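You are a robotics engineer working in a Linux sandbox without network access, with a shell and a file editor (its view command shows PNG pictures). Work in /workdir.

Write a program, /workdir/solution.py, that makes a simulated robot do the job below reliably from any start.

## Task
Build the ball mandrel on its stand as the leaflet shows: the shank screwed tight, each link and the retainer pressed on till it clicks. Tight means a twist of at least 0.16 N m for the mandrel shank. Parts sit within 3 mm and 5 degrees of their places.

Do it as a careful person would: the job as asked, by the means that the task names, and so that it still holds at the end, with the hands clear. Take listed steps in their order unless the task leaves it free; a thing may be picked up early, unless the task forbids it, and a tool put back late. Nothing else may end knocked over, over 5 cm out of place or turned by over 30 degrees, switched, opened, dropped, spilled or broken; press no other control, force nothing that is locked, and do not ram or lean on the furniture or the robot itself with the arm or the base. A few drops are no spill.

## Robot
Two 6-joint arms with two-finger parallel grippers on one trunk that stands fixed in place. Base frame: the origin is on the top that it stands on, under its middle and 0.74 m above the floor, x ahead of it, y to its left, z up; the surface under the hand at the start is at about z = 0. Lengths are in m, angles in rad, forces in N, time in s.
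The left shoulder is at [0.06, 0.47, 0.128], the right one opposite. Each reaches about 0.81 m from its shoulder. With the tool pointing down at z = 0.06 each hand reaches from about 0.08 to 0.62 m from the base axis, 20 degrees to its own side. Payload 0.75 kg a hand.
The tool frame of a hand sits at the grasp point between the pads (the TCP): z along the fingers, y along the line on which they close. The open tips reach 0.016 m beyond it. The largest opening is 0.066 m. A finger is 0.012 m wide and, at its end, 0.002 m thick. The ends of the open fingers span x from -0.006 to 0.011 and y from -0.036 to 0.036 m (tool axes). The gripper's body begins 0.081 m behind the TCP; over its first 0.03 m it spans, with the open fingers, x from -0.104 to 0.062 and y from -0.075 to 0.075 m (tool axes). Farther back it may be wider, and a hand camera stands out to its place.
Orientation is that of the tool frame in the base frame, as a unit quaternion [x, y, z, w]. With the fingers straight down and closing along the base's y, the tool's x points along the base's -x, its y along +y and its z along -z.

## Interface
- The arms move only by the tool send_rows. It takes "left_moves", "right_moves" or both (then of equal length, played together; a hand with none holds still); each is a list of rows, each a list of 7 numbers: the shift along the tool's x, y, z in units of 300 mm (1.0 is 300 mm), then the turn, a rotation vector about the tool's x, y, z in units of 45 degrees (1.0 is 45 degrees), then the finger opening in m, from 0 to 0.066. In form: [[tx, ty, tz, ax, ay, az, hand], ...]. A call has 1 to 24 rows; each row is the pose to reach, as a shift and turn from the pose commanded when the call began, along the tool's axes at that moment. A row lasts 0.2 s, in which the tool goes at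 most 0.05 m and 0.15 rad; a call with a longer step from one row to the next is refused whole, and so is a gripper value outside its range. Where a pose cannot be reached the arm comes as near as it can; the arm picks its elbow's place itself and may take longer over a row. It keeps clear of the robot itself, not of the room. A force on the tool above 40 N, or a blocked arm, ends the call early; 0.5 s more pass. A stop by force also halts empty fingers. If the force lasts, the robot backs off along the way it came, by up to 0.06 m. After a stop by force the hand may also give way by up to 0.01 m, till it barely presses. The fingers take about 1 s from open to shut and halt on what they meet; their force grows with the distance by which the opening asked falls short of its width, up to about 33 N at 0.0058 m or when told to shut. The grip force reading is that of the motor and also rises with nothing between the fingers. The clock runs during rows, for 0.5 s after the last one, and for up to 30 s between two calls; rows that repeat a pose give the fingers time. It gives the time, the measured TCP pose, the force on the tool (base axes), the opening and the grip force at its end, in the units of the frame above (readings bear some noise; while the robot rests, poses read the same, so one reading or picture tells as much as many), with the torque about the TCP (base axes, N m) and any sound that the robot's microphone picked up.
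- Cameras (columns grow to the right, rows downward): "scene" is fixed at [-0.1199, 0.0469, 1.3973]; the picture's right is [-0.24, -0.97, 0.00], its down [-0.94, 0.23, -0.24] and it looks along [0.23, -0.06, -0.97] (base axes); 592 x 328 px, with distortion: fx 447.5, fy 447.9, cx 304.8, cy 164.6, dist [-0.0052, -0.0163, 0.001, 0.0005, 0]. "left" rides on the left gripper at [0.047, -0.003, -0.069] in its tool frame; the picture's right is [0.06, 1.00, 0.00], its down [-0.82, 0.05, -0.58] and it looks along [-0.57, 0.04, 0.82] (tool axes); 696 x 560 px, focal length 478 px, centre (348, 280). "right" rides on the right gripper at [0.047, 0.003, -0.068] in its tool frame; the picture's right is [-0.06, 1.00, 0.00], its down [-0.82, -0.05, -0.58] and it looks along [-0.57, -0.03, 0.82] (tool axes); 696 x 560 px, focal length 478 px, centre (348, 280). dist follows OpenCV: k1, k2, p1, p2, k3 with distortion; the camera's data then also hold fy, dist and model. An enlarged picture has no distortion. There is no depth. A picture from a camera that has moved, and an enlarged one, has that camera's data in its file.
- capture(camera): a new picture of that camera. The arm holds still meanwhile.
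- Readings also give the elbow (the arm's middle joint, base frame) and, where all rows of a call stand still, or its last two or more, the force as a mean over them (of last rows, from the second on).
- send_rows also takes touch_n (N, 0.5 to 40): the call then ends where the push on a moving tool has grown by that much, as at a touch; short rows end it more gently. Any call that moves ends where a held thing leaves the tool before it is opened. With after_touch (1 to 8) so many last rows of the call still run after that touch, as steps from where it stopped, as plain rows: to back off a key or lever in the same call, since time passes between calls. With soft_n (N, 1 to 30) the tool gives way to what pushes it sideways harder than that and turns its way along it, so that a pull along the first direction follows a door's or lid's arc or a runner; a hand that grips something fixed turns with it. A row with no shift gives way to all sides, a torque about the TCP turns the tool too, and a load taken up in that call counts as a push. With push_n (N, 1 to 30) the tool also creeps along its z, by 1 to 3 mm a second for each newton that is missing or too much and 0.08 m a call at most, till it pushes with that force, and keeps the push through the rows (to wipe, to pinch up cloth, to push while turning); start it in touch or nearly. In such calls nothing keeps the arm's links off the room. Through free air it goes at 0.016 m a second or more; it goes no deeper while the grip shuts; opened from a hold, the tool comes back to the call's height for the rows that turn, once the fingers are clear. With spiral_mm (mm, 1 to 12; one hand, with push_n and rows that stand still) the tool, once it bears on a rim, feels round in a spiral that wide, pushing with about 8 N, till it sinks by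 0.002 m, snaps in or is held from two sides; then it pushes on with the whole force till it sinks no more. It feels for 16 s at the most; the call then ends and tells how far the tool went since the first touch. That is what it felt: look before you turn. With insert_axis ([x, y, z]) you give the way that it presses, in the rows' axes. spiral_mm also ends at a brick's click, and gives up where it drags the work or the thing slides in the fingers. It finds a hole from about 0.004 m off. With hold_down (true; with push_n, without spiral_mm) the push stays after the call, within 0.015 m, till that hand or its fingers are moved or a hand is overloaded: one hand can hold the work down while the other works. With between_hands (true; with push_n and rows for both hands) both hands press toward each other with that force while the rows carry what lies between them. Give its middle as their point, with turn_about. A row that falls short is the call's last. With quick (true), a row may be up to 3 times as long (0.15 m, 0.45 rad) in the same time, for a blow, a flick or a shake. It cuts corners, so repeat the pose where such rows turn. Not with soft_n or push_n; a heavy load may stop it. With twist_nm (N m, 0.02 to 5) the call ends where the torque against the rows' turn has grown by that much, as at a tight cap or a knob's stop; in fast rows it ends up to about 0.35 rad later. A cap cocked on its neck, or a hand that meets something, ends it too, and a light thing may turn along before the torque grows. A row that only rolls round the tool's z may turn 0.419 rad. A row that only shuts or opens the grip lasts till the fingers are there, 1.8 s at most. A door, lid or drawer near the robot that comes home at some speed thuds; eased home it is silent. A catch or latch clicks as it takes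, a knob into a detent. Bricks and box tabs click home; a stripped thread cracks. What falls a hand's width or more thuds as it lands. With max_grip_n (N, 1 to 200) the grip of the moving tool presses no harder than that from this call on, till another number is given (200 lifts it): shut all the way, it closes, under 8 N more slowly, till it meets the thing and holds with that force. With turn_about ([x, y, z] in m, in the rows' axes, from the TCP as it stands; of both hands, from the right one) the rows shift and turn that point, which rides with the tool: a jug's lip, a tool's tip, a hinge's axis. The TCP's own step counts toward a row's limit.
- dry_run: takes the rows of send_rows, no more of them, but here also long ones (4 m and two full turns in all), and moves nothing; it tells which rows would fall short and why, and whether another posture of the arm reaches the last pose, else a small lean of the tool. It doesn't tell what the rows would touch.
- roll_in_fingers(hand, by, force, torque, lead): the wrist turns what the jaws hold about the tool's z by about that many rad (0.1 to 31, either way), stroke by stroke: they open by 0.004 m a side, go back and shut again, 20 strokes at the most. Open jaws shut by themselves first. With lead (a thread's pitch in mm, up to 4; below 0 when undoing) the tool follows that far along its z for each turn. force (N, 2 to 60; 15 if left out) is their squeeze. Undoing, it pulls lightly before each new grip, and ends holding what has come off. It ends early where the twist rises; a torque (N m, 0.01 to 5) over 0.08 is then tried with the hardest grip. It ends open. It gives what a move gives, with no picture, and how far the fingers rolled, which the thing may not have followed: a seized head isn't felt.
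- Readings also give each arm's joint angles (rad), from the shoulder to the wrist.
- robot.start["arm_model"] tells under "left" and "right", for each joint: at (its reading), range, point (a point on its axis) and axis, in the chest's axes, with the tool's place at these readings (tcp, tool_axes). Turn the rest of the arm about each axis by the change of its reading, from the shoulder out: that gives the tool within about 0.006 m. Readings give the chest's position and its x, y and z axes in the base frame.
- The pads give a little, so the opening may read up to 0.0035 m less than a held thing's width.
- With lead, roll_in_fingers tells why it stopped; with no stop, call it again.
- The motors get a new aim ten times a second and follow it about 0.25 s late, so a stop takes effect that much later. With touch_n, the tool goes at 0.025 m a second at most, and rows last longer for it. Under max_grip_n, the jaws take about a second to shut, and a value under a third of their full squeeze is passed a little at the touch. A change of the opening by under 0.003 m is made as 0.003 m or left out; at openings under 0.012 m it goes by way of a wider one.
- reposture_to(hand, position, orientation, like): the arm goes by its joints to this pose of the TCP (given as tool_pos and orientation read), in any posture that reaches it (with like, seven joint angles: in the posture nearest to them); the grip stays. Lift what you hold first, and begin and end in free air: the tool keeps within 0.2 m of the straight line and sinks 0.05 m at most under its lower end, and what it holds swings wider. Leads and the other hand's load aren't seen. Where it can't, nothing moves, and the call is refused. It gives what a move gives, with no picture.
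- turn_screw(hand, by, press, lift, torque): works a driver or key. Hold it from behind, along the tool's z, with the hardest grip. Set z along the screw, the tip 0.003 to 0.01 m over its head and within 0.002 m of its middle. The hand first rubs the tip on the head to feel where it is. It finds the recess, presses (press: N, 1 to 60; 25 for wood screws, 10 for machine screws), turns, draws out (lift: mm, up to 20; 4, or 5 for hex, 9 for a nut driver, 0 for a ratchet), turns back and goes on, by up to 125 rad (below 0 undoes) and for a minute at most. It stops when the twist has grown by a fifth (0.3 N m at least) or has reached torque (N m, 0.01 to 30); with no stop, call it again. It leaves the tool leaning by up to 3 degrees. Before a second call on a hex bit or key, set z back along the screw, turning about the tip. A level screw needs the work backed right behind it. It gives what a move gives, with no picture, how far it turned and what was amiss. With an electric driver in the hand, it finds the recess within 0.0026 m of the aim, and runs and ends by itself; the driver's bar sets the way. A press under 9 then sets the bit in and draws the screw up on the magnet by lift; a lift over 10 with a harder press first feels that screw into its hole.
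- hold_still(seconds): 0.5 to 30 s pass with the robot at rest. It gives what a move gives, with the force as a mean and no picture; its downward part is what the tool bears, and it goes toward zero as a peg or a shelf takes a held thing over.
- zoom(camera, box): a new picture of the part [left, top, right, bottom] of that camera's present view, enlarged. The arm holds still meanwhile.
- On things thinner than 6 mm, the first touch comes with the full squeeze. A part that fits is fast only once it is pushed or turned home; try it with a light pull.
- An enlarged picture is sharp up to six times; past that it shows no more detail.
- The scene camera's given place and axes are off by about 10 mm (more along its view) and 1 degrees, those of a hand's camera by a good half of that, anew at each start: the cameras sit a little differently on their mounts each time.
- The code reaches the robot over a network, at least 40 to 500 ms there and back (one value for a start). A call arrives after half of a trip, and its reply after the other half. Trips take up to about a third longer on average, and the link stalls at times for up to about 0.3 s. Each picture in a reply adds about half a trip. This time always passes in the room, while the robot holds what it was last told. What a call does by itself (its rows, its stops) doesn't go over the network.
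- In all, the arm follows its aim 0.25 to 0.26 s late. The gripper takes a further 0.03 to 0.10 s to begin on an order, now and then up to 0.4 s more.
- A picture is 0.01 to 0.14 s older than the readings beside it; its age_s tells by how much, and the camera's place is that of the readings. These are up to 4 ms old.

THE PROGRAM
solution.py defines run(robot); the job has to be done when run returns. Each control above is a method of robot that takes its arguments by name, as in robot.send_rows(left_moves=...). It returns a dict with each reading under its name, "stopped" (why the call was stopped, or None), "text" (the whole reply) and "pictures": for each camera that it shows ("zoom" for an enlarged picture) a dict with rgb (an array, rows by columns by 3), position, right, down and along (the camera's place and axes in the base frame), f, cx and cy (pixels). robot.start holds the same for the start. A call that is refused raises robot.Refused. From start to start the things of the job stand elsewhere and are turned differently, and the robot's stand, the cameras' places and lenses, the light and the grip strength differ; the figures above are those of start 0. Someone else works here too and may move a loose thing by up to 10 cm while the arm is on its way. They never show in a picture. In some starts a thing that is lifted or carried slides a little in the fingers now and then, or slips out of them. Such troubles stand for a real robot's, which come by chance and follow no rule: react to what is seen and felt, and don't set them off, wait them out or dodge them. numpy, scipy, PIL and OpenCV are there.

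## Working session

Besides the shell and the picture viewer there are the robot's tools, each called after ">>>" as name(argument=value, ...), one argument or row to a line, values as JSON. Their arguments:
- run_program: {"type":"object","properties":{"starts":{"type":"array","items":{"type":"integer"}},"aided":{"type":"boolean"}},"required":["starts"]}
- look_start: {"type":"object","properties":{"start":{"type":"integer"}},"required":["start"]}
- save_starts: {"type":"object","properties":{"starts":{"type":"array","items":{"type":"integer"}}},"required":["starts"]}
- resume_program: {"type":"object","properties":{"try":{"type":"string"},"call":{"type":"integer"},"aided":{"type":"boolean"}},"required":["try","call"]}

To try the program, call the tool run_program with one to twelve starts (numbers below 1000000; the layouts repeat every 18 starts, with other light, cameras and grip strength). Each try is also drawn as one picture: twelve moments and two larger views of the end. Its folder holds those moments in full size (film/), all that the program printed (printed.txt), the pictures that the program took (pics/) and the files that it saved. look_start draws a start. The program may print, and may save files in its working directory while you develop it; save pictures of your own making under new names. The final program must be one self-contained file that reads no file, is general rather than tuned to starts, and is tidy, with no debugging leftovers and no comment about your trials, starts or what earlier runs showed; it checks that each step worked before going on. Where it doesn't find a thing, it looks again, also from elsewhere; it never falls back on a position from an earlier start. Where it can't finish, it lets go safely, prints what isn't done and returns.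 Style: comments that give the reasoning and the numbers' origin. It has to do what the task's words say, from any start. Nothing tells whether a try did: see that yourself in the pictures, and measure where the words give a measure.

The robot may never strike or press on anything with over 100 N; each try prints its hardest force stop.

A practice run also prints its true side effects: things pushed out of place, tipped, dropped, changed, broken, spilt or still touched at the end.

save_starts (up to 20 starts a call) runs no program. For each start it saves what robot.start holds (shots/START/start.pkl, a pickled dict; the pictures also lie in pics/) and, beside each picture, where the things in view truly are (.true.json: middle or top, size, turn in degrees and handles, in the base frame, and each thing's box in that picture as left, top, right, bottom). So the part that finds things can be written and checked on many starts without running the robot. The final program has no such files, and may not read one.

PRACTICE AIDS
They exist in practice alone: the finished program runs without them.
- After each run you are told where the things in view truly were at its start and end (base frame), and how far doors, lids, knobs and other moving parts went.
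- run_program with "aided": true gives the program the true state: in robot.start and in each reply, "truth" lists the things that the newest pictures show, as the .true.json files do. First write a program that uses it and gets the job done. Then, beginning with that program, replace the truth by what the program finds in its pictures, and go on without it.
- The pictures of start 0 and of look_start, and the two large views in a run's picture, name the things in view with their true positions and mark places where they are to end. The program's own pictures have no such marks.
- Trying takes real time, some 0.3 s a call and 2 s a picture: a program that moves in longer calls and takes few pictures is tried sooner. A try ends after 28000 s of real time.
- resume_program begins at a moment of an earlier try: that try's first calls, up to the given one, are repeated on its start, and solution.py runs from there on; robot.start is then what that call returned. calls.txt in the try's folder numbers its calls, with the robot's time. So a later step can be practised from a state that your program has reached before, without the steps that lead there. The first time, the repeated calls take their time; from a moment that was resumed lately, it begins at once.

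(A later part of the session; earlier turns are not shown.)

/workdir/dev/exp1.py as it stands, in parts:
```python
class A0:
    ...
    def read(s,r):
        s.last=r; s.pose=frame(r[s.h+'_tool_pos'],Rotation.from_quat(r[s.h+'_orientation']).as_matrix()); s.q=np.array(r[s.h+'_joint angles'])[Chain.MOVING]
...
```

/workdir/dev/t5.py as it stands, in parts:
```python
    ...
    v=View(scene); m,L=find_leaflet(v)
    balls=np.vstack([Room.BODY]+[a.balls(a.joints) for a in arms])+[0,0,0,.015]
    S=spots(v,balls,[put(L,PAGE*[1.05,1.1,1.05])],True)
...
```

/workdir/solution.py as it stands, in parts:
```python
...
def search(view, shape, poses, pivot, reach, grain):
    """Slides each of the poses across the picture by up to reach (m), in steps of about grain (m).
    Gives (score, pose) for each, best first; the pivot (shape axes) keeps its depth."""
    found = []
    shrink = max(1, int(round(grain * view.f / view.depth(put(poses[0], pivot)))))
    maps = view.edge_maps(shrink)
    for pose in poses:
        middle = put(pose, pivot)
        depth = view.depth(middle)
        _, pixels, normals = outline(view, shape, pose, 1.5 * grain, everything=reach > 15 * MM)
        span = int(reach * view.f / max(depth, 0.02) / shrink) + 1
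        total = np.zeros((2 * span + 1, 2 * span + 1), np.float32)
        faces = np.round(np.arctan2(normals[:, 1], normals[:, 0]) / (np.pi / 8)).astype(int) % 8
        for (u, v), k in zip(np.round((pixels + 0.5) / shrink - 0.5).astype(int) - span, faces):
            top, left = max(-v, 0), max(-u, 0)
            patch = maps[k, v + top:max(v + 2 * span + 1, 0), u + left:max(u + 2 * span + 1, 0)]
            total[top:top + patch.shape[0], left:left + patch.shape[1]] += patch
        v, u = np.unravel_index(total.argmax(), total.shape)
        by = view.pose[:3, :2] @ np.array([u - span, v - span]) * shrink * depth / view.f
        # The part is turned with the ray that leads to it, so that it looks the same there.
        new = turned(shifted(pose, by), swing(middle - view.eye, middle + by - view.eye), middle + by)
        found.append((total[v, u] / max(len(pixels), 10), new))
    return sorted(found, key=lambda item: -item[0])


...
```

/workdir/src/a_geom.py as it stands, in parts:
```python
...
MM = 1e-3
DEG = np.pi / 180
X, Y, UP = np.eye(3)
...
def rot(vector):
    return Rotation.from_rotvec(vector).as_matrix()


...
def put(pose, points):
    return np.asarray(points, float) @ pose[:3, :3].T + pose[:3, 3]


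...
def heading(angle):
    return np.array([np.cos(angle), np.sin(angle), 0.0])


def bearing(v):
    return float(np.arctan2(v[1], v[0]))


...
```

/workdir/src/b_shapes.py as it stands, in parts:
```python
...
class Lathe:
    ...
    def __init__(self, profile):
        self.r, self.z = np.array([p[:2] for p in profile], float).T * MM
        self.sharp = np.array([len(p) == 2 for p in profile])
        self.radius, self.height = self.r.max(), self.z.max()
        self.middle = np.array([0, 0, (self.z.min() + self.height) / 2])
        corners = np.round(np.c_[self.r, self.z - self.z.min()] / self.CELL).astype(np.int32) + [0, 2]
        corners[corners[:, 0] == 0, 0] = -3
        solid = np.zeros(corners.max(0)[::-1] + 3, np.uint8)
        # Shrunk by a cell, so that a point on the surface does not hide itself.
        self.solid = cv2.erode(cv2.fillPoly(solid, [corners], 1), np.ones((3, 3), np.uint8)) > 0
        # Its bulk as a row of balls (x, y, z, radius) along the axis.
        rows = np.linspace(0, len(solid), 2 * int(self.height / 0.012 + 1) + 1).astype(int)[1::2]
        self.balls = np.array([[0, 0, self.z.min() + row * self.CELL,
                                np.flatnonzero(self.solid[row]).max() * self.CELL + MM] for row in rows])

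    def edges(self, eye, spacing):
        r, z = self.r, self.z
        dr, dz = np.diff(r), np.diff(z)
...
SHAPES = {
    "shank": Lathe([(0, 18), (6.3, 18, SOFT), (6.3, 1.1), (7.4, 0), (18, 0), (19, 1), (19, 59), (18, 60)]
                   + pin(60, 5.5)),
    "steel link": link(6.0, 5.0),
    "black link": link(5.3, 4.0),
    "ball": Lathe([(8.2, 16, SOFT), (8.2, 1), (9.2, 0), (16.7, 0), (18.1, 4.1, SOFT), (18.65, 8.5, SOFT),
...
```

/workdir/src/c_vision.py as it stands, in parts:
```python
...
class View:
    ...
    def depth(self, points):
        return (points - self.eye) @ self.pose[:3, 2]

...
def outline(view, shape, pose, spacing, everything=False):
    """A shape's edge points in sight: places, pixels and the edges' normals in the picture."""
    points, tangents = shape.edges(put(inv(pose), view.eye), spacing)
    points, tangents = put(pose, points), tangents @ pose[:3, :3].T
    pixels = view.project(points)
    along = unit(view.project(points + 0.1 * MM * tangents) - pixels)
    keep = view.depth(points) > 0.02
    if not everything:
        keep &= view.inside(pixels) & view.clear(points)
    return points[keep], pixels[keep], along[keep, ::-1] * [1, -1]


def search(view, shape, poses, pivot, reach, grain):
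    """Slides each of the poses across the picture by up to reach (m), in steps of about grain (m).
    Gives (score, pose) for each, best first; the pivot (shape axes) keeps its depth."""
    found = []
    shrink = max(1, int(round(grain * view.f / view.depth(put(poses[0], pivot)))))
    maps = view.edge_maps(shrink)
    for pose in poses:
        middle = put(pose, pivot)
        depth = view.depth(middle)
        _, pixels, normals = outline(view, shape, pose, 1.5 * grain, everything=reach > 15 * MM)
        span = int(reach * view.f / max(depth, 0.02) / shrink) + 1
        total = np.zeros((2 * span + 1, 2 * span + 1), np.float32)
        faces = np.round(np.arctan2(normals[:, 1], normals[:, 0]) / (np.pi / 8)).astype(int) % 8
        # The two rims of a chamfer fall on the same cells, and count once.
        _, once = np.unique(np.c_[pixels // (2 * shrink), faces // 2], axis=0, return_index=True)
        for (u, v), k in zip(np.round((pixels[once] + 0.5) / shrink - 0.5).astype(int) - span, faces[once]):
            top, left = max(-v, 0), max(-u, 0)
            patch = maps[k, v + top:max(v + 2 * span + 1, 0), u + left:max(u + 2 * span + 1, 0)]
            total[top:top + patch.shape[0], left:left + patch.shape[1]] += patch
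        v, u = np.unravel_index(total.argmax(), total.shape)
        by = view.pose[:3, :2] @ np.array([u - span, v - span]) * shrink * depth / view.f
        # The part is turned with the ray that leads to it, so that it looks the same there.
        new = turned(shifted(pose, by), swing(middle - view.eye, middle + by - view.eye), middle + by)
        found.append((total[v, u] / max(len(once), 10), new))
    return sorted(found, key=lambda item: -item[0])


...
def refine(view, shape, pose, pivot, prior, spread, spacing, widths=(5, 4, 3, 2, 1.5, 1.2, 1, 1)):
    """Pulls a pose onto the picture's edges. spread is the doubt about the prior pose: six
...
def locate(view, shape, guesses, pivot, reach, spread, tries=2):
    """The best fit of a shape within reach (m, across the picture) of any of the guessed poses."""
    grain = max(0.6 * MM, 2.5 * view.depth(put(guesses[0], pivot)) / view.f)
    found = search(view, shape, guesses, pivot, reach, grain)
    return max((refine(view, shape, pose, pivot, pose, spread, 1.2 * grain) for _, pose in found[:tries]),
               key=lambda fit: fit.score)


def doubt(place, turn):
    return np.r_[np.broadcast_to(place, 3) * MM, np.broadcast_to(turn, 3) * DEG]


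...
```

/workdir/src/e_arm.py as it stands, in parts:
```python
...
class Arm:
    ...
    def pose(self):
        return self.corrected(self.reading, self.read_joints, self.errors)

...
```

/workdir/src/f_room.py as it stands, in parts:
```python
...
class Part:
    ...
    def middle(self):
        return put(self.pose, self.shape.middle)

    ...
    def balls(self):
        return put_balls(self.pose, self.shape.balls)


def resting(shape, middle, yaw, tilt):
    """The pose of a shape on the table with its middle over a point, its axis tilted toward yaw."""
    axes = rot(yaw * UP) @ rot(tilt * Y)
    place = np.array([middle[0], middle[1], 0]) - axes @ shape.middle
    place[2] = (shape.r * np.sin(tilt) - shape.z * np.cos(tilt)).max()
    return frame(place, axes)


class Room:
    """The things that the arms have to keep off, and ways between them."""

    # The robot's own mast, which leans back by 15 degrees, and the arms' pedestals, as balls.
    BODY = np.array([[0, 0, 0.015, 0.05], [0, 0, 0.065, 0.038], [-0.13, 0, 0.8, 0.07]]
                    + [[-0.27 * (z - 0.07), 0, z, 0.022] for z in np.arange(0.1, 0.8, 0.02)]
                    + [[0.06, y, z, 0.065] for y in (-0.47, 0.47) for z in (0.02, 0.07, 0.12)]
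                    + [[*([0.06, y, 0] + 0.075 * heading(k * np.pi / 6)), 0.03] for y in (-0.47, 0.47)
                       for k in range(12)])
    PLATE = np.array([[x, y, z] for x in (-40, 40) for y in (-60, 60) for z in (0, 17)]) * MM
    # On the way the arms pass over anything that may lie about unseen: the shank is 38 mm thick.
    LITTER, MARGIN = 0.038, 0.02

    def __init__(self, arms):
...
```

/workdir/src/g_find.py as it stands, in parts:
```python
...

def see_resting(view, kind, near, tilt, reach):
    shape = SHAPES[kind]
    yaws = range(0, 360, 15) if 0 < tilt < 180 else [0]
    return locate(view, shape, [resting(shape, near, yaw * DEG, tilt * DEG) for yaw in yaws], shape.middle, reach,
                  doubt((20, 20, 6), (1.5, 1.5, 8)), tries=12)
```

View /workdir/tmp/a.png

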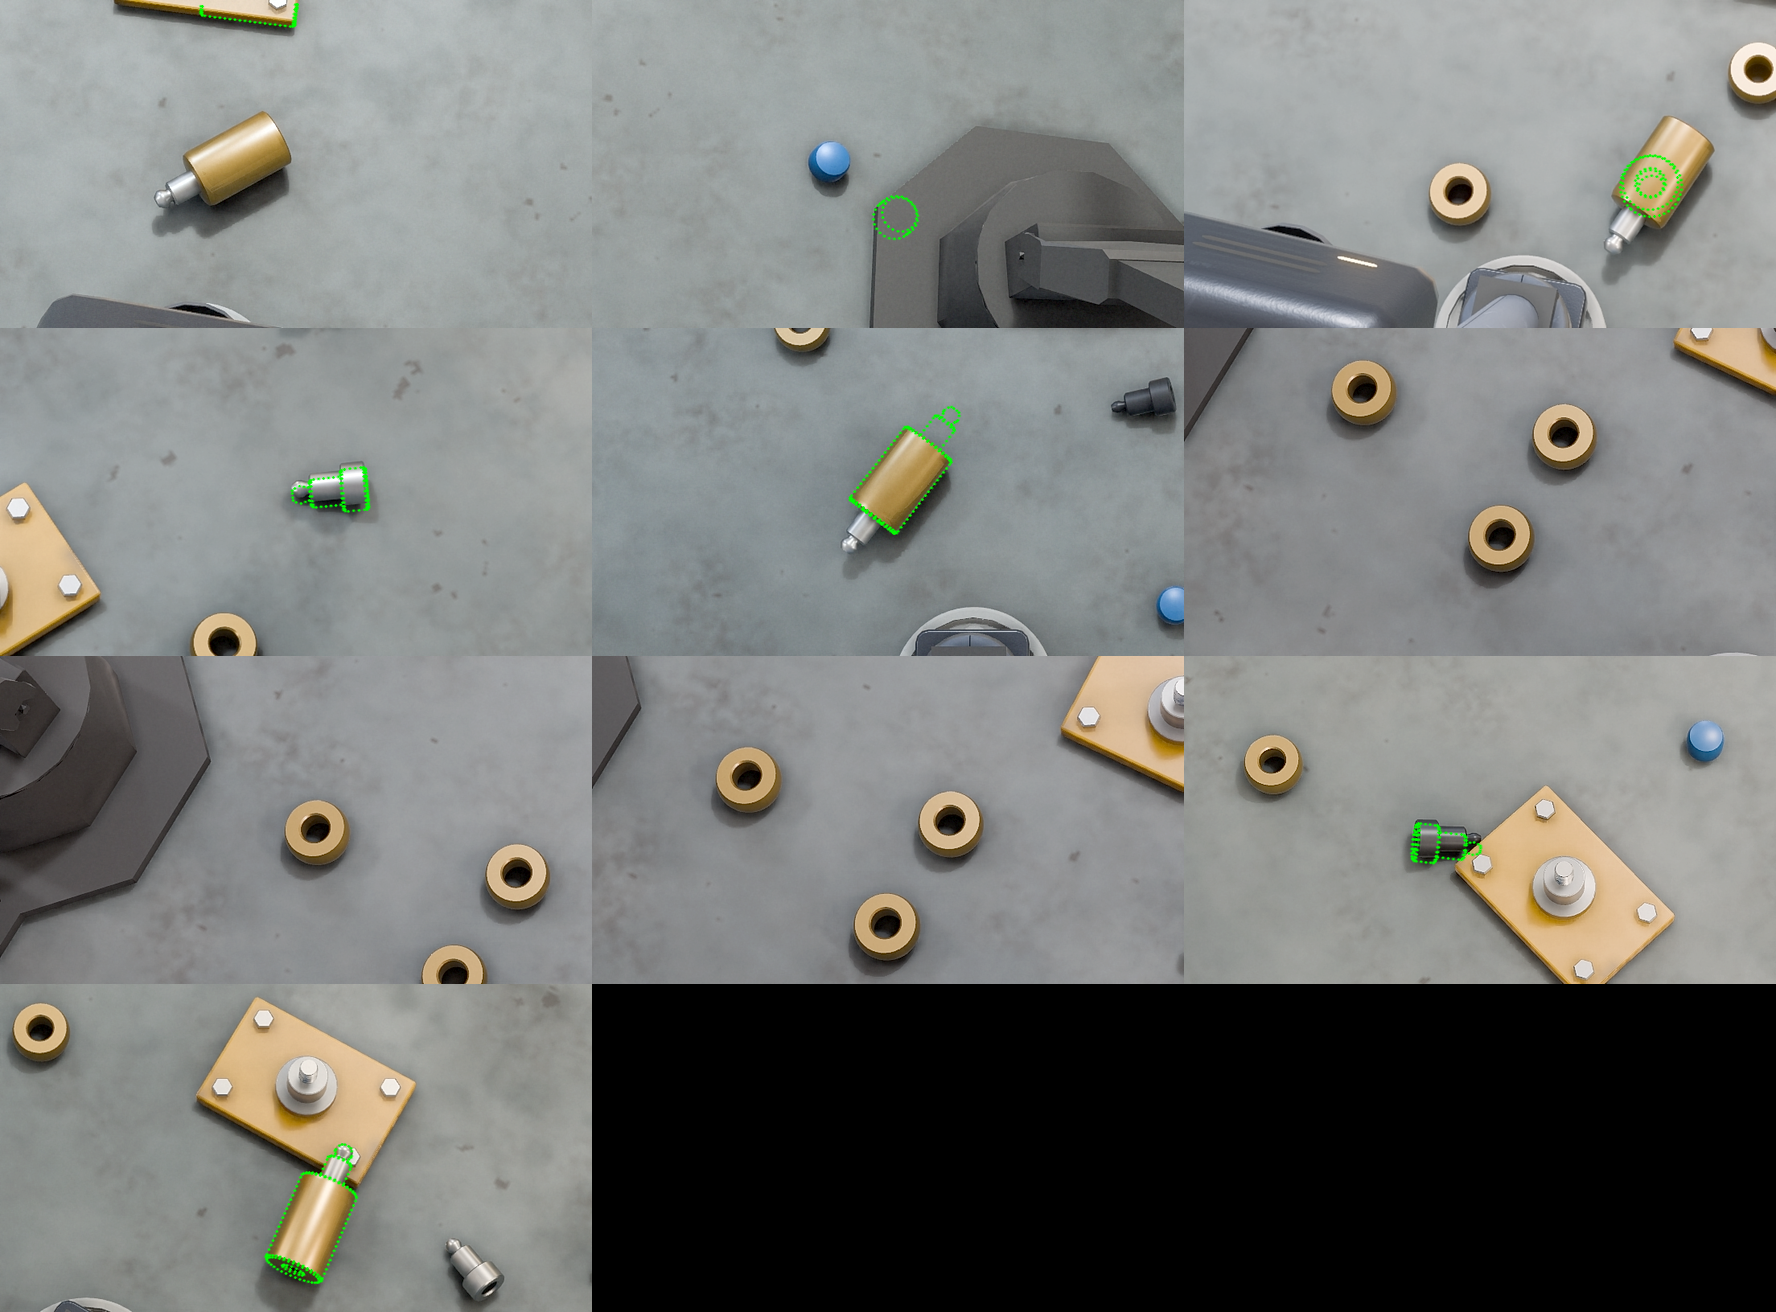

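```bash
cd /workdir; python3 - <<'E'
s=open('src/c_vision.py').read()
s=s.replace('''        # The two rims of a chamfer fall on the same cells, and count once.
        _, once = np.unique(np.c_[pixels // (2 * shrink), faces // 2], axis=0, return_index=True)
        for (u, v), k in zip(np.round((pixels[once] + 0.5) / shrink - 0.5).astype(int) - span, faces[once]):
''','''        for (u, v), k in zip(np.round((pixels + 0.5) / shrink - 0.5).astype(int) - span, faces):
''').replace("total[v, u] / max(len(once), 10)","total[v, u] / max(len(pixels), 10)")
s=s.replace('''    return points[keep], pixels[keep], along[keep, ::-1] * [1, -1]
''','''    # Rims that fall together in the picture, as those of a chamfer seen from afar, count once.
    cell = spacing * view.f / max(np.mean(view.depth(points)), 0.02) if len(points) else 1
    crowd = (cdist(pixels, pixels) < 0.8 * cell) & (abs(along @ along.T) > 0.8)
    keep &= crowd.sum(1) * (0.618 * np.arange(len(points)) % 1) < 1
    return points[keep], pixels[keep], along[keep, ::-1] * [1, -1]
''')
open('src/c_vision.py','w').write(s)
s=open('src/f_room.py').read()
s=s.replace(", [-0.13, 0, 0.8, 0.07]]","]").replace("np.arange(0.1, 0.8, 0.02)","np.arange(0.1, 0.7, 0.02)")
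open('src/f_room.py','w').write(s)
E
sed -i 's/+\[0,0,0,.015\]//' dev/t5.py; python3 dev/t5.py | grep -v '^[0-9]'
```

```text
  bad mandrel shank -4.5802394639893915 0.5098194479942322
  bad steel mandrel link 0.9413296936206123 0.5095999240875244
  bad mandrel shank 178.60181950456297 0.6074970364570618
  bad black mandrel link -42.77840302759455 0.8118375539779663
  bad mandrel shank 179.00411169714883 0.5789951086044312
  bad mandrel shank 179.1886430133594 0.8082472085952759
shank score [0.51 0.58 0.61 0.71 0.72 0.73 0.75 0.77 0.77 0.79 0.8  0.81 0.81 0.82 0.82 0.85 0.87] 
 light [-0.06 -0.04 -0.03  0.24  0.25  0.27] warm [0.52 0.53 0.55 0.69 0.74 0.75] dist [0.031 0.033 0.042] yaw [179. 179. 179.] 1.4749228814068962
  others {'sha90': 0.0, 'sha0': -0.27, 'ste103': -0.12, 'ste0': -0.18, 'bla103': -0.15, 'bla0': -0.22, 'bal0': -0.24, 'bal90': 0.02, 'ret0': 0.0, 'ret90': 0.08, 'ret180': -0.17}
steel link score [0.51 0.65 0.65 0.67 0.67 0.71 0.71 0.76 0.76 0.77 0.77 0.77 0.78 0.79 0.8  0.81 0.86] 
 light [-0.11 -0.07  0.02  0.3   0.3   0.37] warm [-0.02 -0.01 -0.01  0.04  0.04  0.05] dist [0.022 0.022 0.037] yaw [1. 1. 3.] 1.5008091926574707
  others {'sha90': -0.29, 'sha0': -0.31, 'ste103': 0.0, 'ste0': -0.2, 'bla103': 0.08, 'bla0': -0.17, 'bal0': -0.28, 'bal90': -0.0, 'ret0': 0.02, 'ret90': 0.23, 'ret180': -0.06}
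black link score [0.68 0.69 0.72 0.73 0.75 0.76 0.8  0.81 0.81 0.81 0.82 0.83 0.84 0.84 0.84 0.85 0.86] 
 light [-0.88 -0.85 -0.76 -0.53 -0.45 -0.4 ] warm [-0.08 -0.07 -0.04 -0.01  0.    0.01] dist [0.02  0.023 0.034] yaw [ 1.  1. 43.] 1.5256919860839844
  others {'sha90': -0.38, 'sha0': -0.49, 'ste103': 0.05, 'ste0': -0.27, 'bla103': 0.0, 'bla0': -0.32, 'bal0': -0.33, 'bal90': -0.06, 'ret0': -0.23, 'ret90': 0.03, 'ret180': -0.26}
ball score [0.83 0.88 0.88 0.88 0.89 0.89 0.89 0.89 0.89 0.89 0.9  0.9  0.9  0.91 0.91 0.91 0.91 0.91 0.91 0.92] 
 light [0.02 0.08 0.09 0.49 0.49 0.49] warm [0.43 0.44 0.45 0.81 0.82 0.83] dist [0.028 0.031 0.031] yaw [0 0 0] 1.4731436663982915
  others {'sha90': -0.6, 'sha0': -0.3, 'ste103': -0.41, 'ste0': -0.51, 'bla103': -0.44, 'bla0': -0.52, 'bal0': 0.0, 'bal90': -0.23, 'ret0': -0.27, 'ret90': -0.19, 'ret180': -0.42}
retainer score [0.77 0.88 0.92 0.93 0.94 0.94 0.94 0.95 0.98 0.98 0.98 0.99 1.   1.   1.   1.   1.  ] 
 light [-0.07 -0.05 -0.04  0.09  0.1   0.14] warm [-1.04 -0.97 -0.92 -0.72 -0.71 -0.7 ] dist [0.02  0.022 0.034] yaw [0 0 0] 1.5733327725354362
  others {'sha90': -0.64, 'sha0': -0.58, 'ste103': -0.51, 'ste0': -0.39, 'bla103': -0.45, 'bla0': -0.43, 'bal0': -0.48, 'bal90': -0.33, 'ret0': 0.0, 'ret90': -0.25, 'ret180': -0.22}
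```

View /workdir/tmp/a.png

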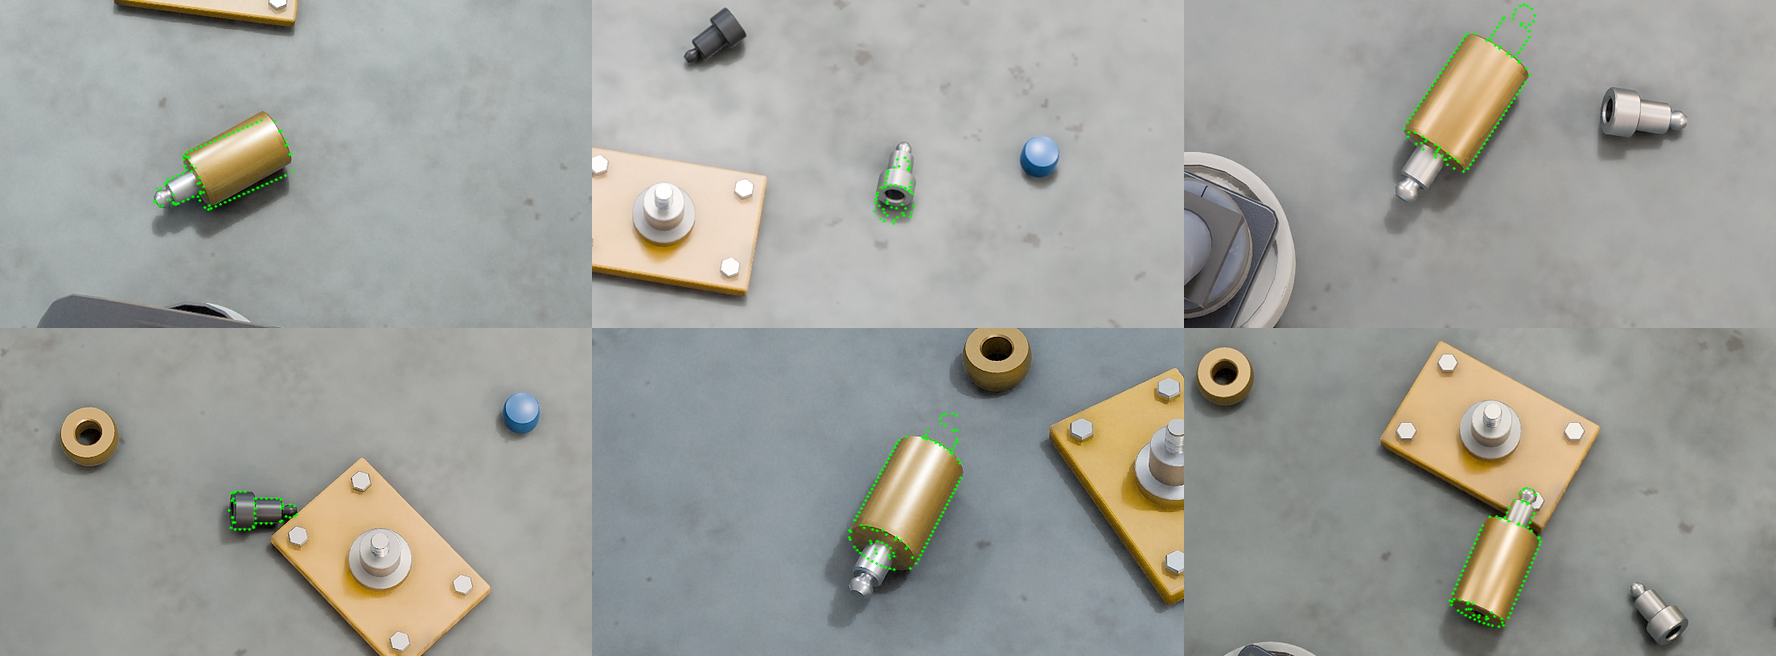

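```bash
cd /workdir; python3 - <<'E'
s=open('src/g_find.py').read()
i=s.index("def see_resting")
s=s[:i]+'''def see_resting(view, kind, near, tilt, reach):
    """The best fit of a part that rests at that tilt with its bulk within reach of a point."""
    shape, spread = SHAPES[kind], doubt((20, 20, 6), (1.5, 1.5, 8))
    lying = 0 < tilt < 180
    fit = locate(view, shape, [resting(shape, near, yaw * DEG, tilt * DEG) for yaw in range(0, 360 * lying + 1, 15)],
                 shape.bulk, reach, spread, tries=8)
    if lying and fit.score > 0.3:
        # Its gleams and its shadow run beside the true outline, and a barrel also fits end for end.
        yaw = bearing(fit.pose[:3, 2])
        poses = [resting(shape, fit.pivot + heading(yaw + k * np.pi / 2) * by * MM, yaw + flip, tilt * DEG)
                 for k in range(4) for by in (2, 5) for flip in (0, np.pi)]
        fit = max([fit] + [refine(view, shape, pose, shape.bulk, pose, spread, 1.5 * MM) for pose in poses],
                  key=lambda fit: fit.score)
    return fit
'''
open('src/g_find.py','w').write(s)
s=open('src/b_shapes.py').read()
s=s.replace('''for row in rows])

    def edges''','''for row in rows])
        self.bulk = np.average(self.balls[:, :3], 0, self.balls[:, 3] ** 2)

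    def edges''')
open('src/b_shapes.py','w').write(s)
s=open('src/f_room.py').read()
s=s.replace('''def resting(shape, middle, yaw, tilt):
    """The pose of a shape on the table with its middle over a point, its axis tilted toward yaw."""
    axes = rot(yaw * UP) @ rot(tilt * Y)
    place = np.array([middle[0], middle[1], 0]) - axes @ shape.middle''','''def resting(shape, point, yaw, tilt):
    """The pose of a shape on the table with its bulk over a point, its axis tilted toward yaw."""
    axes = rot(yaw * UP) @ rot(tilt * Y)
    place = np.array([point[0], point[1], 0]) - axes @ shape.bulk''').replace("return put(self.pose, self.shape.middle)","return put(self.pose, self.shape.bulk)")
open('src/f_room.py','w').write(s)
E
sed -i 's/.03 if kind==.shank. else .016/.02/' dev/t5.py; python3 dev/t5.py | grep -v '^[0-9]'; python3 -c "
import sys; sys.path.insert(0,'dev')
from lib import *
for k,s in SHAPES.items(): print(k,s.bulk,s.middle)"
```

```text
  bad black mandrel link -43.19158981693288 0.7818679213523865
  bad mandrel shank 179.18598635438596 0.7937116026878357
shank score [0.71 0.72 0.73 0.76 0.76 0.77 0.77 0.77 0.79 0.79 0.79 0.81 0.81 0.82 0.83 0.85 0.87] 
 light [-0.06 -0.04 -0.03  0.24  0.25  0.27] warm [0.52 0.53 0.55 0.69 0.74 0.75] dist [0.024 0.026 0.029] yaw [  1.   1. 179.] 2.5404974152060116
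  others {'sha90': 0.0, 'sha0': -0.44, 'ste103': -0.24, 'ste0': -0.37, 'bla103': -0.13, 'bla0': -0.38, 'bal0': -0.46, 'bal90': 0.07, 'ret0': -0.27, 'ret90': -0.06, 'ret180': -0.39}
steel link score [0.67 0.67 0.68 0.69 0.74 0.75 0.76 0.77 0.78 0.79 0.8  0.8  0.8  0.81 0.81 0.83 0.86] 
 light [-0.07  0.02  0.07  0.3   0.31  0.37] warm [-0.02 -0.01 -0.01  0.04  0.04  0.05] dist [0.021 0.022 0.04 ] yaw [1. 1. 2.] 2.1755850034601547
  others {'sha90': -0.45, 'sha0': -0.4, 'ste103': 0.0, 'ste0': -0.24, 'bla103': 0.09, 'bla0': -0.24, 'bal0': -0.34, 'bal90': -0.08, 'ret0': -0.04, 'ret90': 0.1, 'ret180': -0.15}
black link score [0.74 0.75 0.78 0.79 0.8  0.81 0.81 0.82 0.82 0.83 0.83 0.83 0.84 0.84 0.85 0.85 0.85] 
 light [-0.88 -0.85 -0.76 -0.53 -0.45 -0.4 ] warm [-0.08 -0.07 -0.04 -0.01  0.    0.01] dist [0.026 0.026 0.039] yaw [ 1.  1. 43.] 2.148781888625201
  others {'sha90': -0.49, 'sha0': -0.51, 'ste103': 0.01, 'ste0': -0.3, 'bla103': 0.0, 'bla0': -0.36, 'bal0': -0.47, 'bal90': -0.08, 'ret0': -0.23, 'ret90': 0.02, 'ret180': -0.31}
ball score [0.83 0.87 0.88 0.88 0.88 0.89 0.89 0.89 0.89 0.9  0.9  0.9  0.91 0.91 0.91 0.91 0.91 0.91 0.91 0.92] 
 light [0.02 0.08 0.09 0.49 0.49 0.49] warm [0.43 0.44 0.45 0.81 0.82 0.83] dist [0.028 0.031 0.031] yaw [0 0 0] 2.108788995181813
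  others {'sha90': -0.6, 'sha0': -0.31, 'ste103': -0.42, 'ste0': -0.53, 'bla103': -0.37, 'bla0': -0.49, 'bal0': 0.0, 'bal90': -0.22, 'ret0': -0.27, 'ret90': -0.19, 'ret180': -0.43}
retainer score [0.79 0.88 0.92 0.93 0.94 0.94 0.95 0.95 0.96 0.98 0.98 0.99 1.   1.   1.   1.   1.  ] 
 light [-0.07 -0.05 -0.04  0.09  0.1   0.14] warm [-1.05 -0.97 -0.92 -0.72 -0.71 -0.71] dist [0.02  0.022 0.034] yaw [0 0 0] 2.0014842257780185
  others {'sha90': -0.62, 'sha0': -0.58, 'ste103': -0.49, 'ste0': -0.43, 'bla103': -0.48, 'bla0': -0.45, 'bal0': -0.52, 'bal90': -0.35, 'ret0': 0.0, 'ret90': -0.26, 'ret180': -0.26}
shank [0.     0.     0.0315] [0.    0.    0.044]
steel link [0.     0.     0.0154] [0.    0.    0.021]
black link [0.     0.     0.0147] [0.    0.    0.021]
ball [0.     0.     0.0087] [0.     0.     0.0085]
retainer [0.    0.    0.009] [0.    0.    0.009]
```

```bash
cd /workdir; cat dev/run2.py dev/run3.py; grep -v '^ \|^$' runs/016_start0/printed.txt | cut -c1-230 | tail -40
```

```text
def run(robot):
    robot=Spy(robot); _register()
    try:
        job=restore(robot,'/workdir/runs/011_start0/ck_picked.pkl'); arm=job.arms[1]
        for a in job.arms: a.stuck=0
        job.place(arm); part=job.room.stack[-1]
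        part.pose=shifted(part.pose,.008*UP)
        arm,g=job.from_above(part,0.045,0.056); part.pose=shifted(part.pose,-.008*UP); eye=job.other(arm); job.watch(eye); job.g=g; checkpoint(job,'above')
        for i in range(3):
            r=robot.roll_in_fingers(hand=arm.name,by=12 if i==0 else 31,force=20,torque=0.25,lead=2); arm.take_readings(r); print(short(r),fmt(gap(g,arm.pose)),r[arm.name+'_ft_torque'],arm.opening,arm.joints.round(2))
            job.inspect(eye)
            if 'tight' in r['text'] or 'twist' in r['text']: break
    finally: dump(robot)
def run(robot):
    robot=Spy(robot); _register()
    try:
        job=restore(robot,'/workdir/runs/007_start0/ck_picked.pkl'); arm=job.arms[1]
        for a in job.arms: a.stuck=np.zeros(6)
        yaw=job.carry(arm); g=job.align(arm,yaw); job.yaw=yaw; job.g=g; checkpoint(job,'aligned')
        job.lower(arm,g); v=arm.look(); job.see_held(arm,v); job.see_top(arm,v); checkpoint(job,'lowered')
        P=arm.pose@arm.held.pose; print('part',fmt(gap(P,job.seat())))
        r=arm.fingers(0.05); print(short(r),fmt(gap(g,arm.pose))); job.see_held(arm); print('part',fmt(gap(arm.pose@arm.held.pose,job.seat())))
        P=arm.pose@arm.held.pose; arm.held=None
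        arm.step(np.r_[-0.06*arm.pose[:3,2],0,0,0]); snap('after',arm.look(),(SHAPES['shank'],P)); job.P=P; checkpoint(job,'released')
    finally: dump(robot)
back off [ 1.8  1.   4.4  0.1 -0.2] j6 2.69 lag [-1.2  0.7  0.6 -0.2 -0.   0.3] F [ 0.   0.3 -0.2] T [-0.01, -0.08, -0.05] w 0.0518 0.1 t 253.2 
True 7
shut off [ 0.3 -0.  16.3  0.2  0. ] j6 2.68 lag [-0.   0.2 10.8 -0.9 -0.4  0.1] F [ 4.3 -8.2 -0.5] T [0.16, 0.22, 0.02] w 0.037 32.8 t 263.1 
relax off [ 0.2  0.2 17.2  0.3  0.1] j6 -0.95 lag [-0.1 -0.1  0.  -0.  -0.  -0.1] F [-0.3  1.3  0.5] T [0.0, 0.17, -0.24] w 0.037 33.0 t 286.9 
open off [ 0.1  0.3 17.1  0.3  0. ] j6 -0.93 lag [-0.2  0.  -0.1 -0.2 -0.1 -1.5] F [0.1 0.6 0.1] T [0.16, 0.14, -0.06] w 0.056 0.1 t 288.6 
checkpoint tight call 183
pick ball left 30 [ 0.75  0.13  2.28 -0.77  0.35  1.18]
Traceback (most recent call last):
<run_path>.Trouble: not seen
```

```bash
cd /workdir; cut -c1-250 runs/016_start0/printed.txt | head -40; cut -c1-220 runs/015_start0/printed.txt | head -50; grep -h "push\|shut\|relax\|open\|inspect" runs/018_start0/printed.txt | cut -c1-220 | tail -22
```

```text
back off [ 1.8  1.   4.4  0.1 -0.2] j6 2.69 lag [-1.2  0.7  0.6 -0.2 -0.   0.3] F [ 0.   0.3 -0.2] T [-0.01, -0.08, -0.05] w 0.0518 0.1 t 253.2 
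True 7
shut off [ 0.3 -0.  16.3  0.2  0. ] j6 2.68 lag [-0.   0.2 10.8 -0.9 -0.4  0.1] F [ 4.3 -8.2 -0.5] T [0.16, 0.22, 0.02] w 0.037 32.8 t 263.1 
  turn off [-0.2  0.4 16.6  0.4  0.2] j6 0.89 lag [-0.6  0.7 10.6 -0.8 -0.2 -0.4] F [ 0.4 -1.8 -4.9] T [-0.17, -0.02, 0.11] w 0.037 32.9 t 267.9 
  turn off [ 0.2  0.4 17.1  0.3  0.1] j6 -0.83 lag [0. 0. 0. 0. 0. 0.] F [ 0.9 -1.2  0.6] T [0.27, 0.45, -0.24] w 0.037 33.0 t 272.3 stopped in row 16 (left hand): the torque grew by the amount asked; the commanded pose is now the measured one
  below 0.94 [ 0.97 -0.03  0.69] cam [-0.84  0.51 -0.66] [ 0.7  0.7 -0.1]
  inspect shank 0.72 up 0.13 cam [-0.03  0.12  0.05] tilt [-1.6 -1.2  0. ] [[0.288, 0.028, 0.084]]
  fine off [ 0.3  0.4 17.1  0.4  0.1] j6 -0.83 lag [ 0.   0.   0.  -0.1 -0.  -1.7] F [ 2.1 -3.1  2.8] T [0.36, 0.43, -0.07] w 0.037 32.3 t 274.7 
  fine off [ 0.3  0.4 17.1  0.3  0.1] j6 -0.83 lag [ 0.   0.   0.  -0.3 -0.  -3.4] F [ 1.7 -3.2  0.7] T [0.2, 0.32, 0.24] w 0.037 32.6 t 276.5 
  fine off [ 0.3  0.4 17.1  0.3  0.1] j6 -0.85 lag [ 0.   0.   0.  -0.3 -0.1 -4.1] F [ 0.4 -1.7 -0.3] T [0.09, 0.19, 0.35] w 0.037 32.8 t 278.3 
  fine off [ 0.3  0.4 17.1  0.3  0.2] j6 -0.88 lag [ 0.   0.   0.  -0.3 -0.  -3.9] F [-1.2  1.2  0.4] T [0.08, 0.15, 0.3] w 0.037 32.6 t 280.1 
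  fine off [ 0.3  0.4 17.1  0.3  0.1] j6 -0.91 lag [ 0.   0.   0.  -0.3 -0.1 -3.9] F [-1.8  2.5 -0.1] T [-0.01, 0.07, 0.35] w 0.037 32.2 t 281.8 
  fine off [ 0.2  0.4 17.1  0.4  0. ] j6 -0.94 lag [ 0.   0.   0.  -0.2 -0.2 -4. ] F [-2.2  3.4  0.1] T [-0.17, 0.06, 0.4] w 0.037 33.5 t 283.6 
  fine off [ 0.2  0.2 17.1  0.3  0.1] j6 -0.95 lag [-0.1 -0.1 -0.1 -0.4 -0.1 -5. ] F [-3.7  4.4 -0. ] T [-0.16, -0.06, 0.56] w 0.037 32.5 t 285.4 
relax off [ 0.2  0.2 17.2  0.3  0.1] j6 -0.95 lag [-0.1 -0.1  0.  -0.  -0.  -0.1] F [-0.3  1.3  0.5] T [0.0, 0.17, -0.24] w 0.037 33.0 t 286.9 
open off [ 0.1  0.3 17.1  0.3  0. ] j6 -0.93 lag [-0.2  0.  -0.1 -0.2 -0.1 -1.5] F [0.1 0.6 0.1] T [0.16, 0.14, -0.06] w 0.056 0.1 t 288.6 
  below 0.92 [1.   0.1  0.75] cam [-0.93  0.61 -0.58] [ 0.6  0.7 -0. ]
  inspect shank 0.72 up 0.09 cam [0.05 0.08 0.  ] tilt [-1.5 -1.1  0. ] [[0.288, 0.028, 0.084]]
checkpoint tight call 183
pick ball left 30 [ 0.75  0.13  2.28 -0.77  0.35  1.18]
 seen 0.03 [-20.1  -1.7  -1.4  -0.8  -0.8   0. ]
Traceback (most recent call last):
  File "solution.py", line 1141, in run
    part=first(job,'ball'); arm=job.pick(part); checkpoint(job,'ball1'); job.place(arm)
                                ~~~~~~~~^^^^^^
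  File "solution.py", line 975, in pick
    if f.score<0.4: raise Trouble('not seen')
                    ^^^^^^^^^^^^^^^^^^^^^^^^^
<run_path>.Trouble: not seen
back off [ 1.   0.7 -1.   0.2  0.4] j6 2.69 lag [-0.3 -0.   6.7 -0.8 -0.2  0.3] F [ 1.7 -3.3 -1.3] T [-0.1, -0.17, -0.01] w 0.0516 0.1 t 185.7 
True 2
shut off [ 0.4 -0.8 -1.   0.1  0.1] j6 2.70 lag [ 0.5 -0.5 -0.2 -0.5  0.2 -0. ] F [-0.2  0.4  2.8] T [0.26, 0.17, 0.04] w 0.0372 13.2 t 190.1 
  turn off [-1.2  0.6 -0.7  0.6  0.2] j6 0.91 lag [-1.2  0.8 -0.3 -0.   0.3 -0.8] F [-0.2 -1.4  0.1] T [-0.1, 0.02, 0.08] w 0.0372 13.6 t 192.9 
  turn off [ 0.5  1.5 -0.6  0.7  0.2] j6 -0.90 lag [ 0.5  1.8 -0.8  0.1  0.3 -0.3] F [-2.4  2.4 -0.1] T [-0.16, -0.23, 0.02] w 0.0372 12.9 t 195.7 
  turn off [ 1.1  0.   0.   0.2 -0.2] j6 -2.69 lag [ 1.1  0.3 -0.7 -0.4 -0.1 -0.6] F [-2.2  3.7  2.5] T [-0.02, 0.2, 0.04] w 0.0372 13.2 t 198.5 
  below 0.94 [1.2  0.22 0.66] cam [-1.16  0.53 -0.54] [ 0.7  0.7 -0.1]
  inspect shank 0.74 up 4.19 cam [ 0.1   3.96 -1.3 ] tilt [-1.3 -0.8  0. ] [[0.288, 0.028, 0.088]]
checkpoint turned1 call 136
open off [0.4 0.6 0.2 0.4 0.1] j6 -2.70 lag [ 0.4  0.9 -0.5 -0.2  0.2 -0.2] F [-0.4  1.   1.6] T [0.15, 0.14, 0.01] w 0.0522 0.0 t 200.5 
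checkpoint stroke1 call 137
back off [-0.9 -0.2  0.9  0.3  0.2] j6 2.70 lag [-0.9  0.1  0.2 -0.2  0.2 -0.2] F [-1.5  3.9 -1.3] T [-0.11, -0.05, -0.01] w 0.0522 0.1 t 204.3 
True 0
shut off [-0.   0.4  0.8  0.2  0.2] j6 2.70 lag [-0.   0.6  0.1 -0.4  0.2 -0.2] F [-1.8  3.1  0.1] T [-0.12, -0.35, 0.03] w 0.0376 12.7 t 206.3 
  turn off [-0.3  0.6  1.2  0.4  0.2] j6 0.90 lag [-0.4  0.9  0.  -0.1  0.3 -0.4] F [ 0.2 -1.1  0.4] T [0.31, -0.06, 0.0] w 0.0376 13.0 t 209.1 
  turn off [0.3 0.7 1.9 0.5 0. ] j6 -0.90 lag [ 0.1  1.   0.1 -0.1  0.1 -0.3] F [ 0.3 -1.6  1.8] T [0.21, 0.3, 0.09] w 0.0376 13.4 t 211.9 
  turn off [ 0.3  0.2  2.3  0.4 -0. ] j6 -2.69 lag [ 0.1  0.5  0.  -0.2  0.1 -0.6] F [ 3.  -5.8  4.5] T [0.11, 0.22, 0.04] w 0.0376 13.0 t 214.7 
  below 0.95 [1.21 0.21 0.69] cam [-1.17  0.56 -0.56] [ 0.7  0.7 -0.1]
  inspect shank 0.7 up 2.58 cam [ 0.02  2.44 -0.64] tilt [-1.5 -0.9  0. ] [[0.288, 0.028, 0.087]]
checkpoint turned2 call 143
open off [0.2 0.3 3.8 0.4 0.1] j6 -2.70 lag [ 0.   0.6  1.6 -0.2  0.2 -0.2] F [ 2.3 -4.5  1.5] T [-0.02, 0.0, 0.01] w 0.0516 0.1 t 216.7 
checkpoint stroke2 call 144
back off [-1.3 -0.2  1.5  0.3  0.2] j6 2.69 lag [-1.5  0.1 -0.7 -0.2  0.3  0.2] F [-3.   4.4  0.3] T [0.05, -0.06, -0.04] w 0.0516 0.1 t 220.5 
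True 3
shut off [ 0.2 -1.5  2.4 -0.1 -0. ] j6 2.70 lag [-2.6 -1.7  0.2 -0.5  0.2 -0.3] F [ 0.7 -0.   0.9] T [0.03, 0.18, -0.03] w 0.0378 13.0 t 226.0 
  turn off [-0.8 -1.2  2.6  0.1 -0. ] j6 2.11 lag [-3.6 -1.4  0.3 -0.3  0.2 -0.7] F [ 1.8 -1.1  1.6] T [0.26, 0.19, 0.02] w 0.0378 12.2 t 228.4 
  turn off [-1.7 -0.6  2.8  0.3  0.2] j6 1.51 lag [-4.6 -0.8  0.3 -0.1  0.5 -0.9] F [ 3.2 -5.2  0.6] T [0.22, -0.01, 0.02] w 0.0378 12.9 t 230.7 
  turn off [-1.6  0.7  2.9  0.6  0.2] j6 0.91 lag [-4.5  0.5  0.2  0.2  0.5 -0.8] F [ 3.3 -4.7 -0.1] T [0.24, -0.07, 0.06] w 0.0378 12.9 t 233.1 
  turn off [-1.   1.9  3.1  0.9  0.4] j6 0.31 lag [-4.   1.7  0.3  0.4  0.6 -0.8] F [ 1.4 -2.1 -0.3] T [-0.17, -0.01, 0.09] w 0.0378 12.6 t 235.5 
  turn off [0.  2.4 3.  0.5 0.2] j6 -0.30 lag [-3.   2.2  0.   0.1  0.5 -0.5] F [ 0.6 -2.1  0.4] T [-0.24, -0.07, 0.05] w 0.0378 12.5 t 237.9 
  turn off [1.  2.1 3.2 0.4 0.1] j6 -0.89 lag [-2.   1.9  0.  -0.   0.3 -0.4] F [ 2.4 -4.6  3.1] T [0.13, 0.29, 0.02] w 0.0378 12.2 t 240.3 
  turn off [ 1.6  1.5  3.7  0.3 -0. ] j6 -1.50 lag [-1.4  1.2  0.4 -0.1  0.2 -0.2] F [ 3.9 -6.7  5.1] T [0.08, 0.11, 0.04] w 0.0378 13.3 t 242.6 
  turn off [ 1.9  0.4  3.7  0.1 -0.1] j6 -2.09 lag [-1.1  0.1  0.2 -0.3  0.1 -0.5] F [ 2.4 -4.5  5.2] T [0.13, 0.01, 0.03] w 0.0378 12.7 t 245.0 
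  turn off [ 1.7 -0.6  3.8 -0.3 -0.2] j6 -2.69 lag [-1.2 -0.9  0.1 -0.7  0.1 -0.6] F [-2.6  5.4  0.5] T [-0.15, -0.12, 0.05] w 0.0378 13.1 t 247.4 
  below 0.93 [1.27 0.32 0.64] cam [-1.27  0.53 -0.48] [ 0.7  0.7 -0.1]
  inspect shank 0.69 up 1.29 cam [ 0.05  1.22 -0.46] tilt [-1.2 -0.8  0. ] [[0.288, 0.028, 0.085]]
checkpoint turned3 call 159
open off [ 1.7 -0.3  3.9 -0.2 -0. ] j6 -2.70 lag [-1.3 -0.6  0.2 -0.6  0.2 -0.3] F [-1.7  3.   0.4] T [0.14, 0.17, 0.0] w 0.0518 0.1 t 249.4 
checkpoint stroke3 call 160
back off [ 1.9  0.9  4.2  0.1 -0.2] j6 2.69 lag [-1.1  0.6  0.4 -0.2 -0.   0.3] F [-0.2  2.  -1. ] T [0.02, -0.03, -0.04] w 0.0518 0.1 t 253.2 
True 3
shut off [ 0.2 -0.7  5.8 -0.2 -0. ] j6 2.69 lag [-0.1  0.7  2.  -0.4  0.1  0. ] F [ 0.6 -1.8  0.6] T [0.21, 0.15, 0.0] w 0.0372 13.2 t 259.0 
  turn off [-0.8 -0.9  5.8  0.1 -0.1] j6 2.09 lag [-1.1  0.5  1.9 -0.2  0.  -0.4] F [ 0.5 -0.9 -0.2] T [-0.03, 0.2, 0.07] w 0.0372 12.9 t 261.4 
  turn off [-1.4 -0.3  6.   0.1  0.1] j6 1.50 lag [-1.7  1.1  2.  -0.2  0.2 -1. ] F [ 1.2 -2.4 -0.2] T [0.1, 0.18, 0.06] w 0.0372 12.7 t 263.9 
  turn off [-1.5  0.9  6.2  0.3  0.4] j6 0.89 lag [-1.8  2.2  2.   0.1  0.5 -0.4] F [ 0.5 -1.8  0. ] T [-0.09, -0.25, 0.03] w 0.0372 12.8 t 266.3 
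  turn off [-0.9  1.6  6.3  0.5  0.2] j6 0.29 lag [-1.3  3.   1.9  0.3  0.4 -0.4] F [ 0.1 -1.6 -0.5] T [-0.2, -0.14, 0.08] w 0.0372 12.6 t 268.7 
  turn off [-0.1  2.   6.4  0.5  0.2] j6 -0.31 lag [-0.5  3.4  1.9  0.2  0.3 -0.1] F [ 3.2 -7.8  0.9] T [-0.23, -0.12, 0.06] w 0.0372 12.9 t 271.1 
  turn off [0.5 1.5 6.7 0.3 0. ] j6 -0.88 lag [ 0.1  2.8  2.  -0.1  0.1 -1.8] F [  5.  -11.5   3.7] T [0.19, 0.09, 0.3] w 0.0372 13.0 t 274.7 
  turn off [-1.9 -0.8  6.7  0.  -0. ] j6 -1.48 lag [-2.3  0.6  1.8 -0.3  0.1 -1.8] F [ 0.2 -1.4 -0.1] T [0.24, 0.13, 0.23] w 0.0376 13.4 t 277.1 
  turn off [-12.    0.    6.8   1.2   1.1] j6 -2.08 lag [-12.5   1.3   2.1   0.8   1.2  -3.1] F [ 7.7 -9.7 -1.2] T [0.17, 0.0, 0.32] w 0.0332 13.9 t 279.9 
  inspect steel link 0.75 up 0.92 cam [-0.32  0.87  1.45] tilt [-0.4  0.2  0. ] [[0.288, 0.028, 0.109], [0.288, 0.028, 0.084], [0.288, 0.028, 0.14]]
shut off [ 0.5  0.3  1.2 -0.2 -0.2] j6 0.04 lag [-1.1  0.1 -1.   0.1  0.2 -1.7] F [-2.2  4.3 -0.4] T [-0.12, -0.19, 0.05] w 0.0146 32.8 t 459.5 
push off [ 0.2  0.5  1.6  0.1 -0.2] j6 0.04 lag [-1.5  0.3 -5.7  0.4  0.3 -1.8] F [ 3.9 -6.2 10.8] T [0.25, -0.01, -0.01] w 0.0146 32.8 t 461.4 
push off [0.2 0.3 1.5 0.4 0.1] j6 0.04 lag [ -1.4   0.2 -10.7   0.7   0.5  -1.8] F [ 2.8 -3.7 12.9] T [0.3, 0.03, -0.02] w 0.0146 33.1 t 463.4 
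push off [0.3 0.4 1.7 1.  0.4] j6 0.04 lag [ -1.4   0.2 -15.4   1.3   0.8  -1.9] F [ 2.2 -3.3 16.3] T [0.28, 0.01, -0.03] w 0.0146 32.9 t 465.5 
push off [0.  0.6 2.9 1.2 0.4] j6 0.04 lag [ -1.6   0.4 -19.2   1.5   0.8  -1.9] F [ 0.3  0.9 19.1] T [0.29, 0.03, -0.02] w 0.0146 33.1 t 467.5 heard: snap
push off [-0.3  1.1  4.8  1.7  0.7] j6 0.03 lag [ -1.9   0.9 -22.2   2.    1.1  -1.8] F [-0.5  1.2 22.4] T [0.38, -0.06, 0.0] w 0.0146 33.4 t 469.5 
push off [-0.1  0.9  5.   1.9  0.8] j6 0.03 lag [ -1.8   0.7 -27.    2.2   1.3  -1.8] F [-2.   4.6 25.9] T [0.41, -0.06, 0.01] w 0.0146 33.2 t 471.4 
push off [-0.1  0.8  5.   2.4  0.9] j6 0.03 lag [ -1.8   0.6 -31.9   2.6   1.4  -2. ] F [-1.2  2.9 33.1] T [0.62, -0.05, 0.01] w 0.0146 33.2 t 473.4 
  inspect steel link 0.83 up -0.11 cam [-0.24 -0.1   2.58] tilt [0.3 0.6 0. ] [[0.288, 0.028, 0.109], [0.288, 0.028, 0.084], [0.288, 0.028, 0.139]]
relax off [0.  0.8 4.9 2.3 1.1] j6 0.05 lag [ 0.2  0.  -0.1 -0.1  0.1 -0.8] F [-2.2  3.1  0.4] T [-0.02, -0.28, -0.08] w 0.0146 33.0 t 476.3 
open off [0.6 0.5 4.7 2.4 0.9] j6 0.06 lag [ 0.7 -0.3 -0.3 -0.1 -0.1 -1.3] F [-2.2  4.2 -2. ] T [-0.15, -0.16, -0.02] w 0.0316 0.1 t 477.7 
  inspect steel link 0.82 up -0.27 cam [-0.28 -0.26  2.27] tilt [-0.2  0.1  0. ] [[0.288, 0.028, 0.109], [0.288, 0.028, 0.084], [0.288, 0.028, 0.139]]
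  inspect steel link 0.86 up -0.17 cam [-0.22 -0.16  2.1 ] tilt [-0.1  0.2  0. ] [[0.288, 0.028, 0.109], [0.288, 0.028, 0.084], [0.288, 0.028, 0.139]]
```

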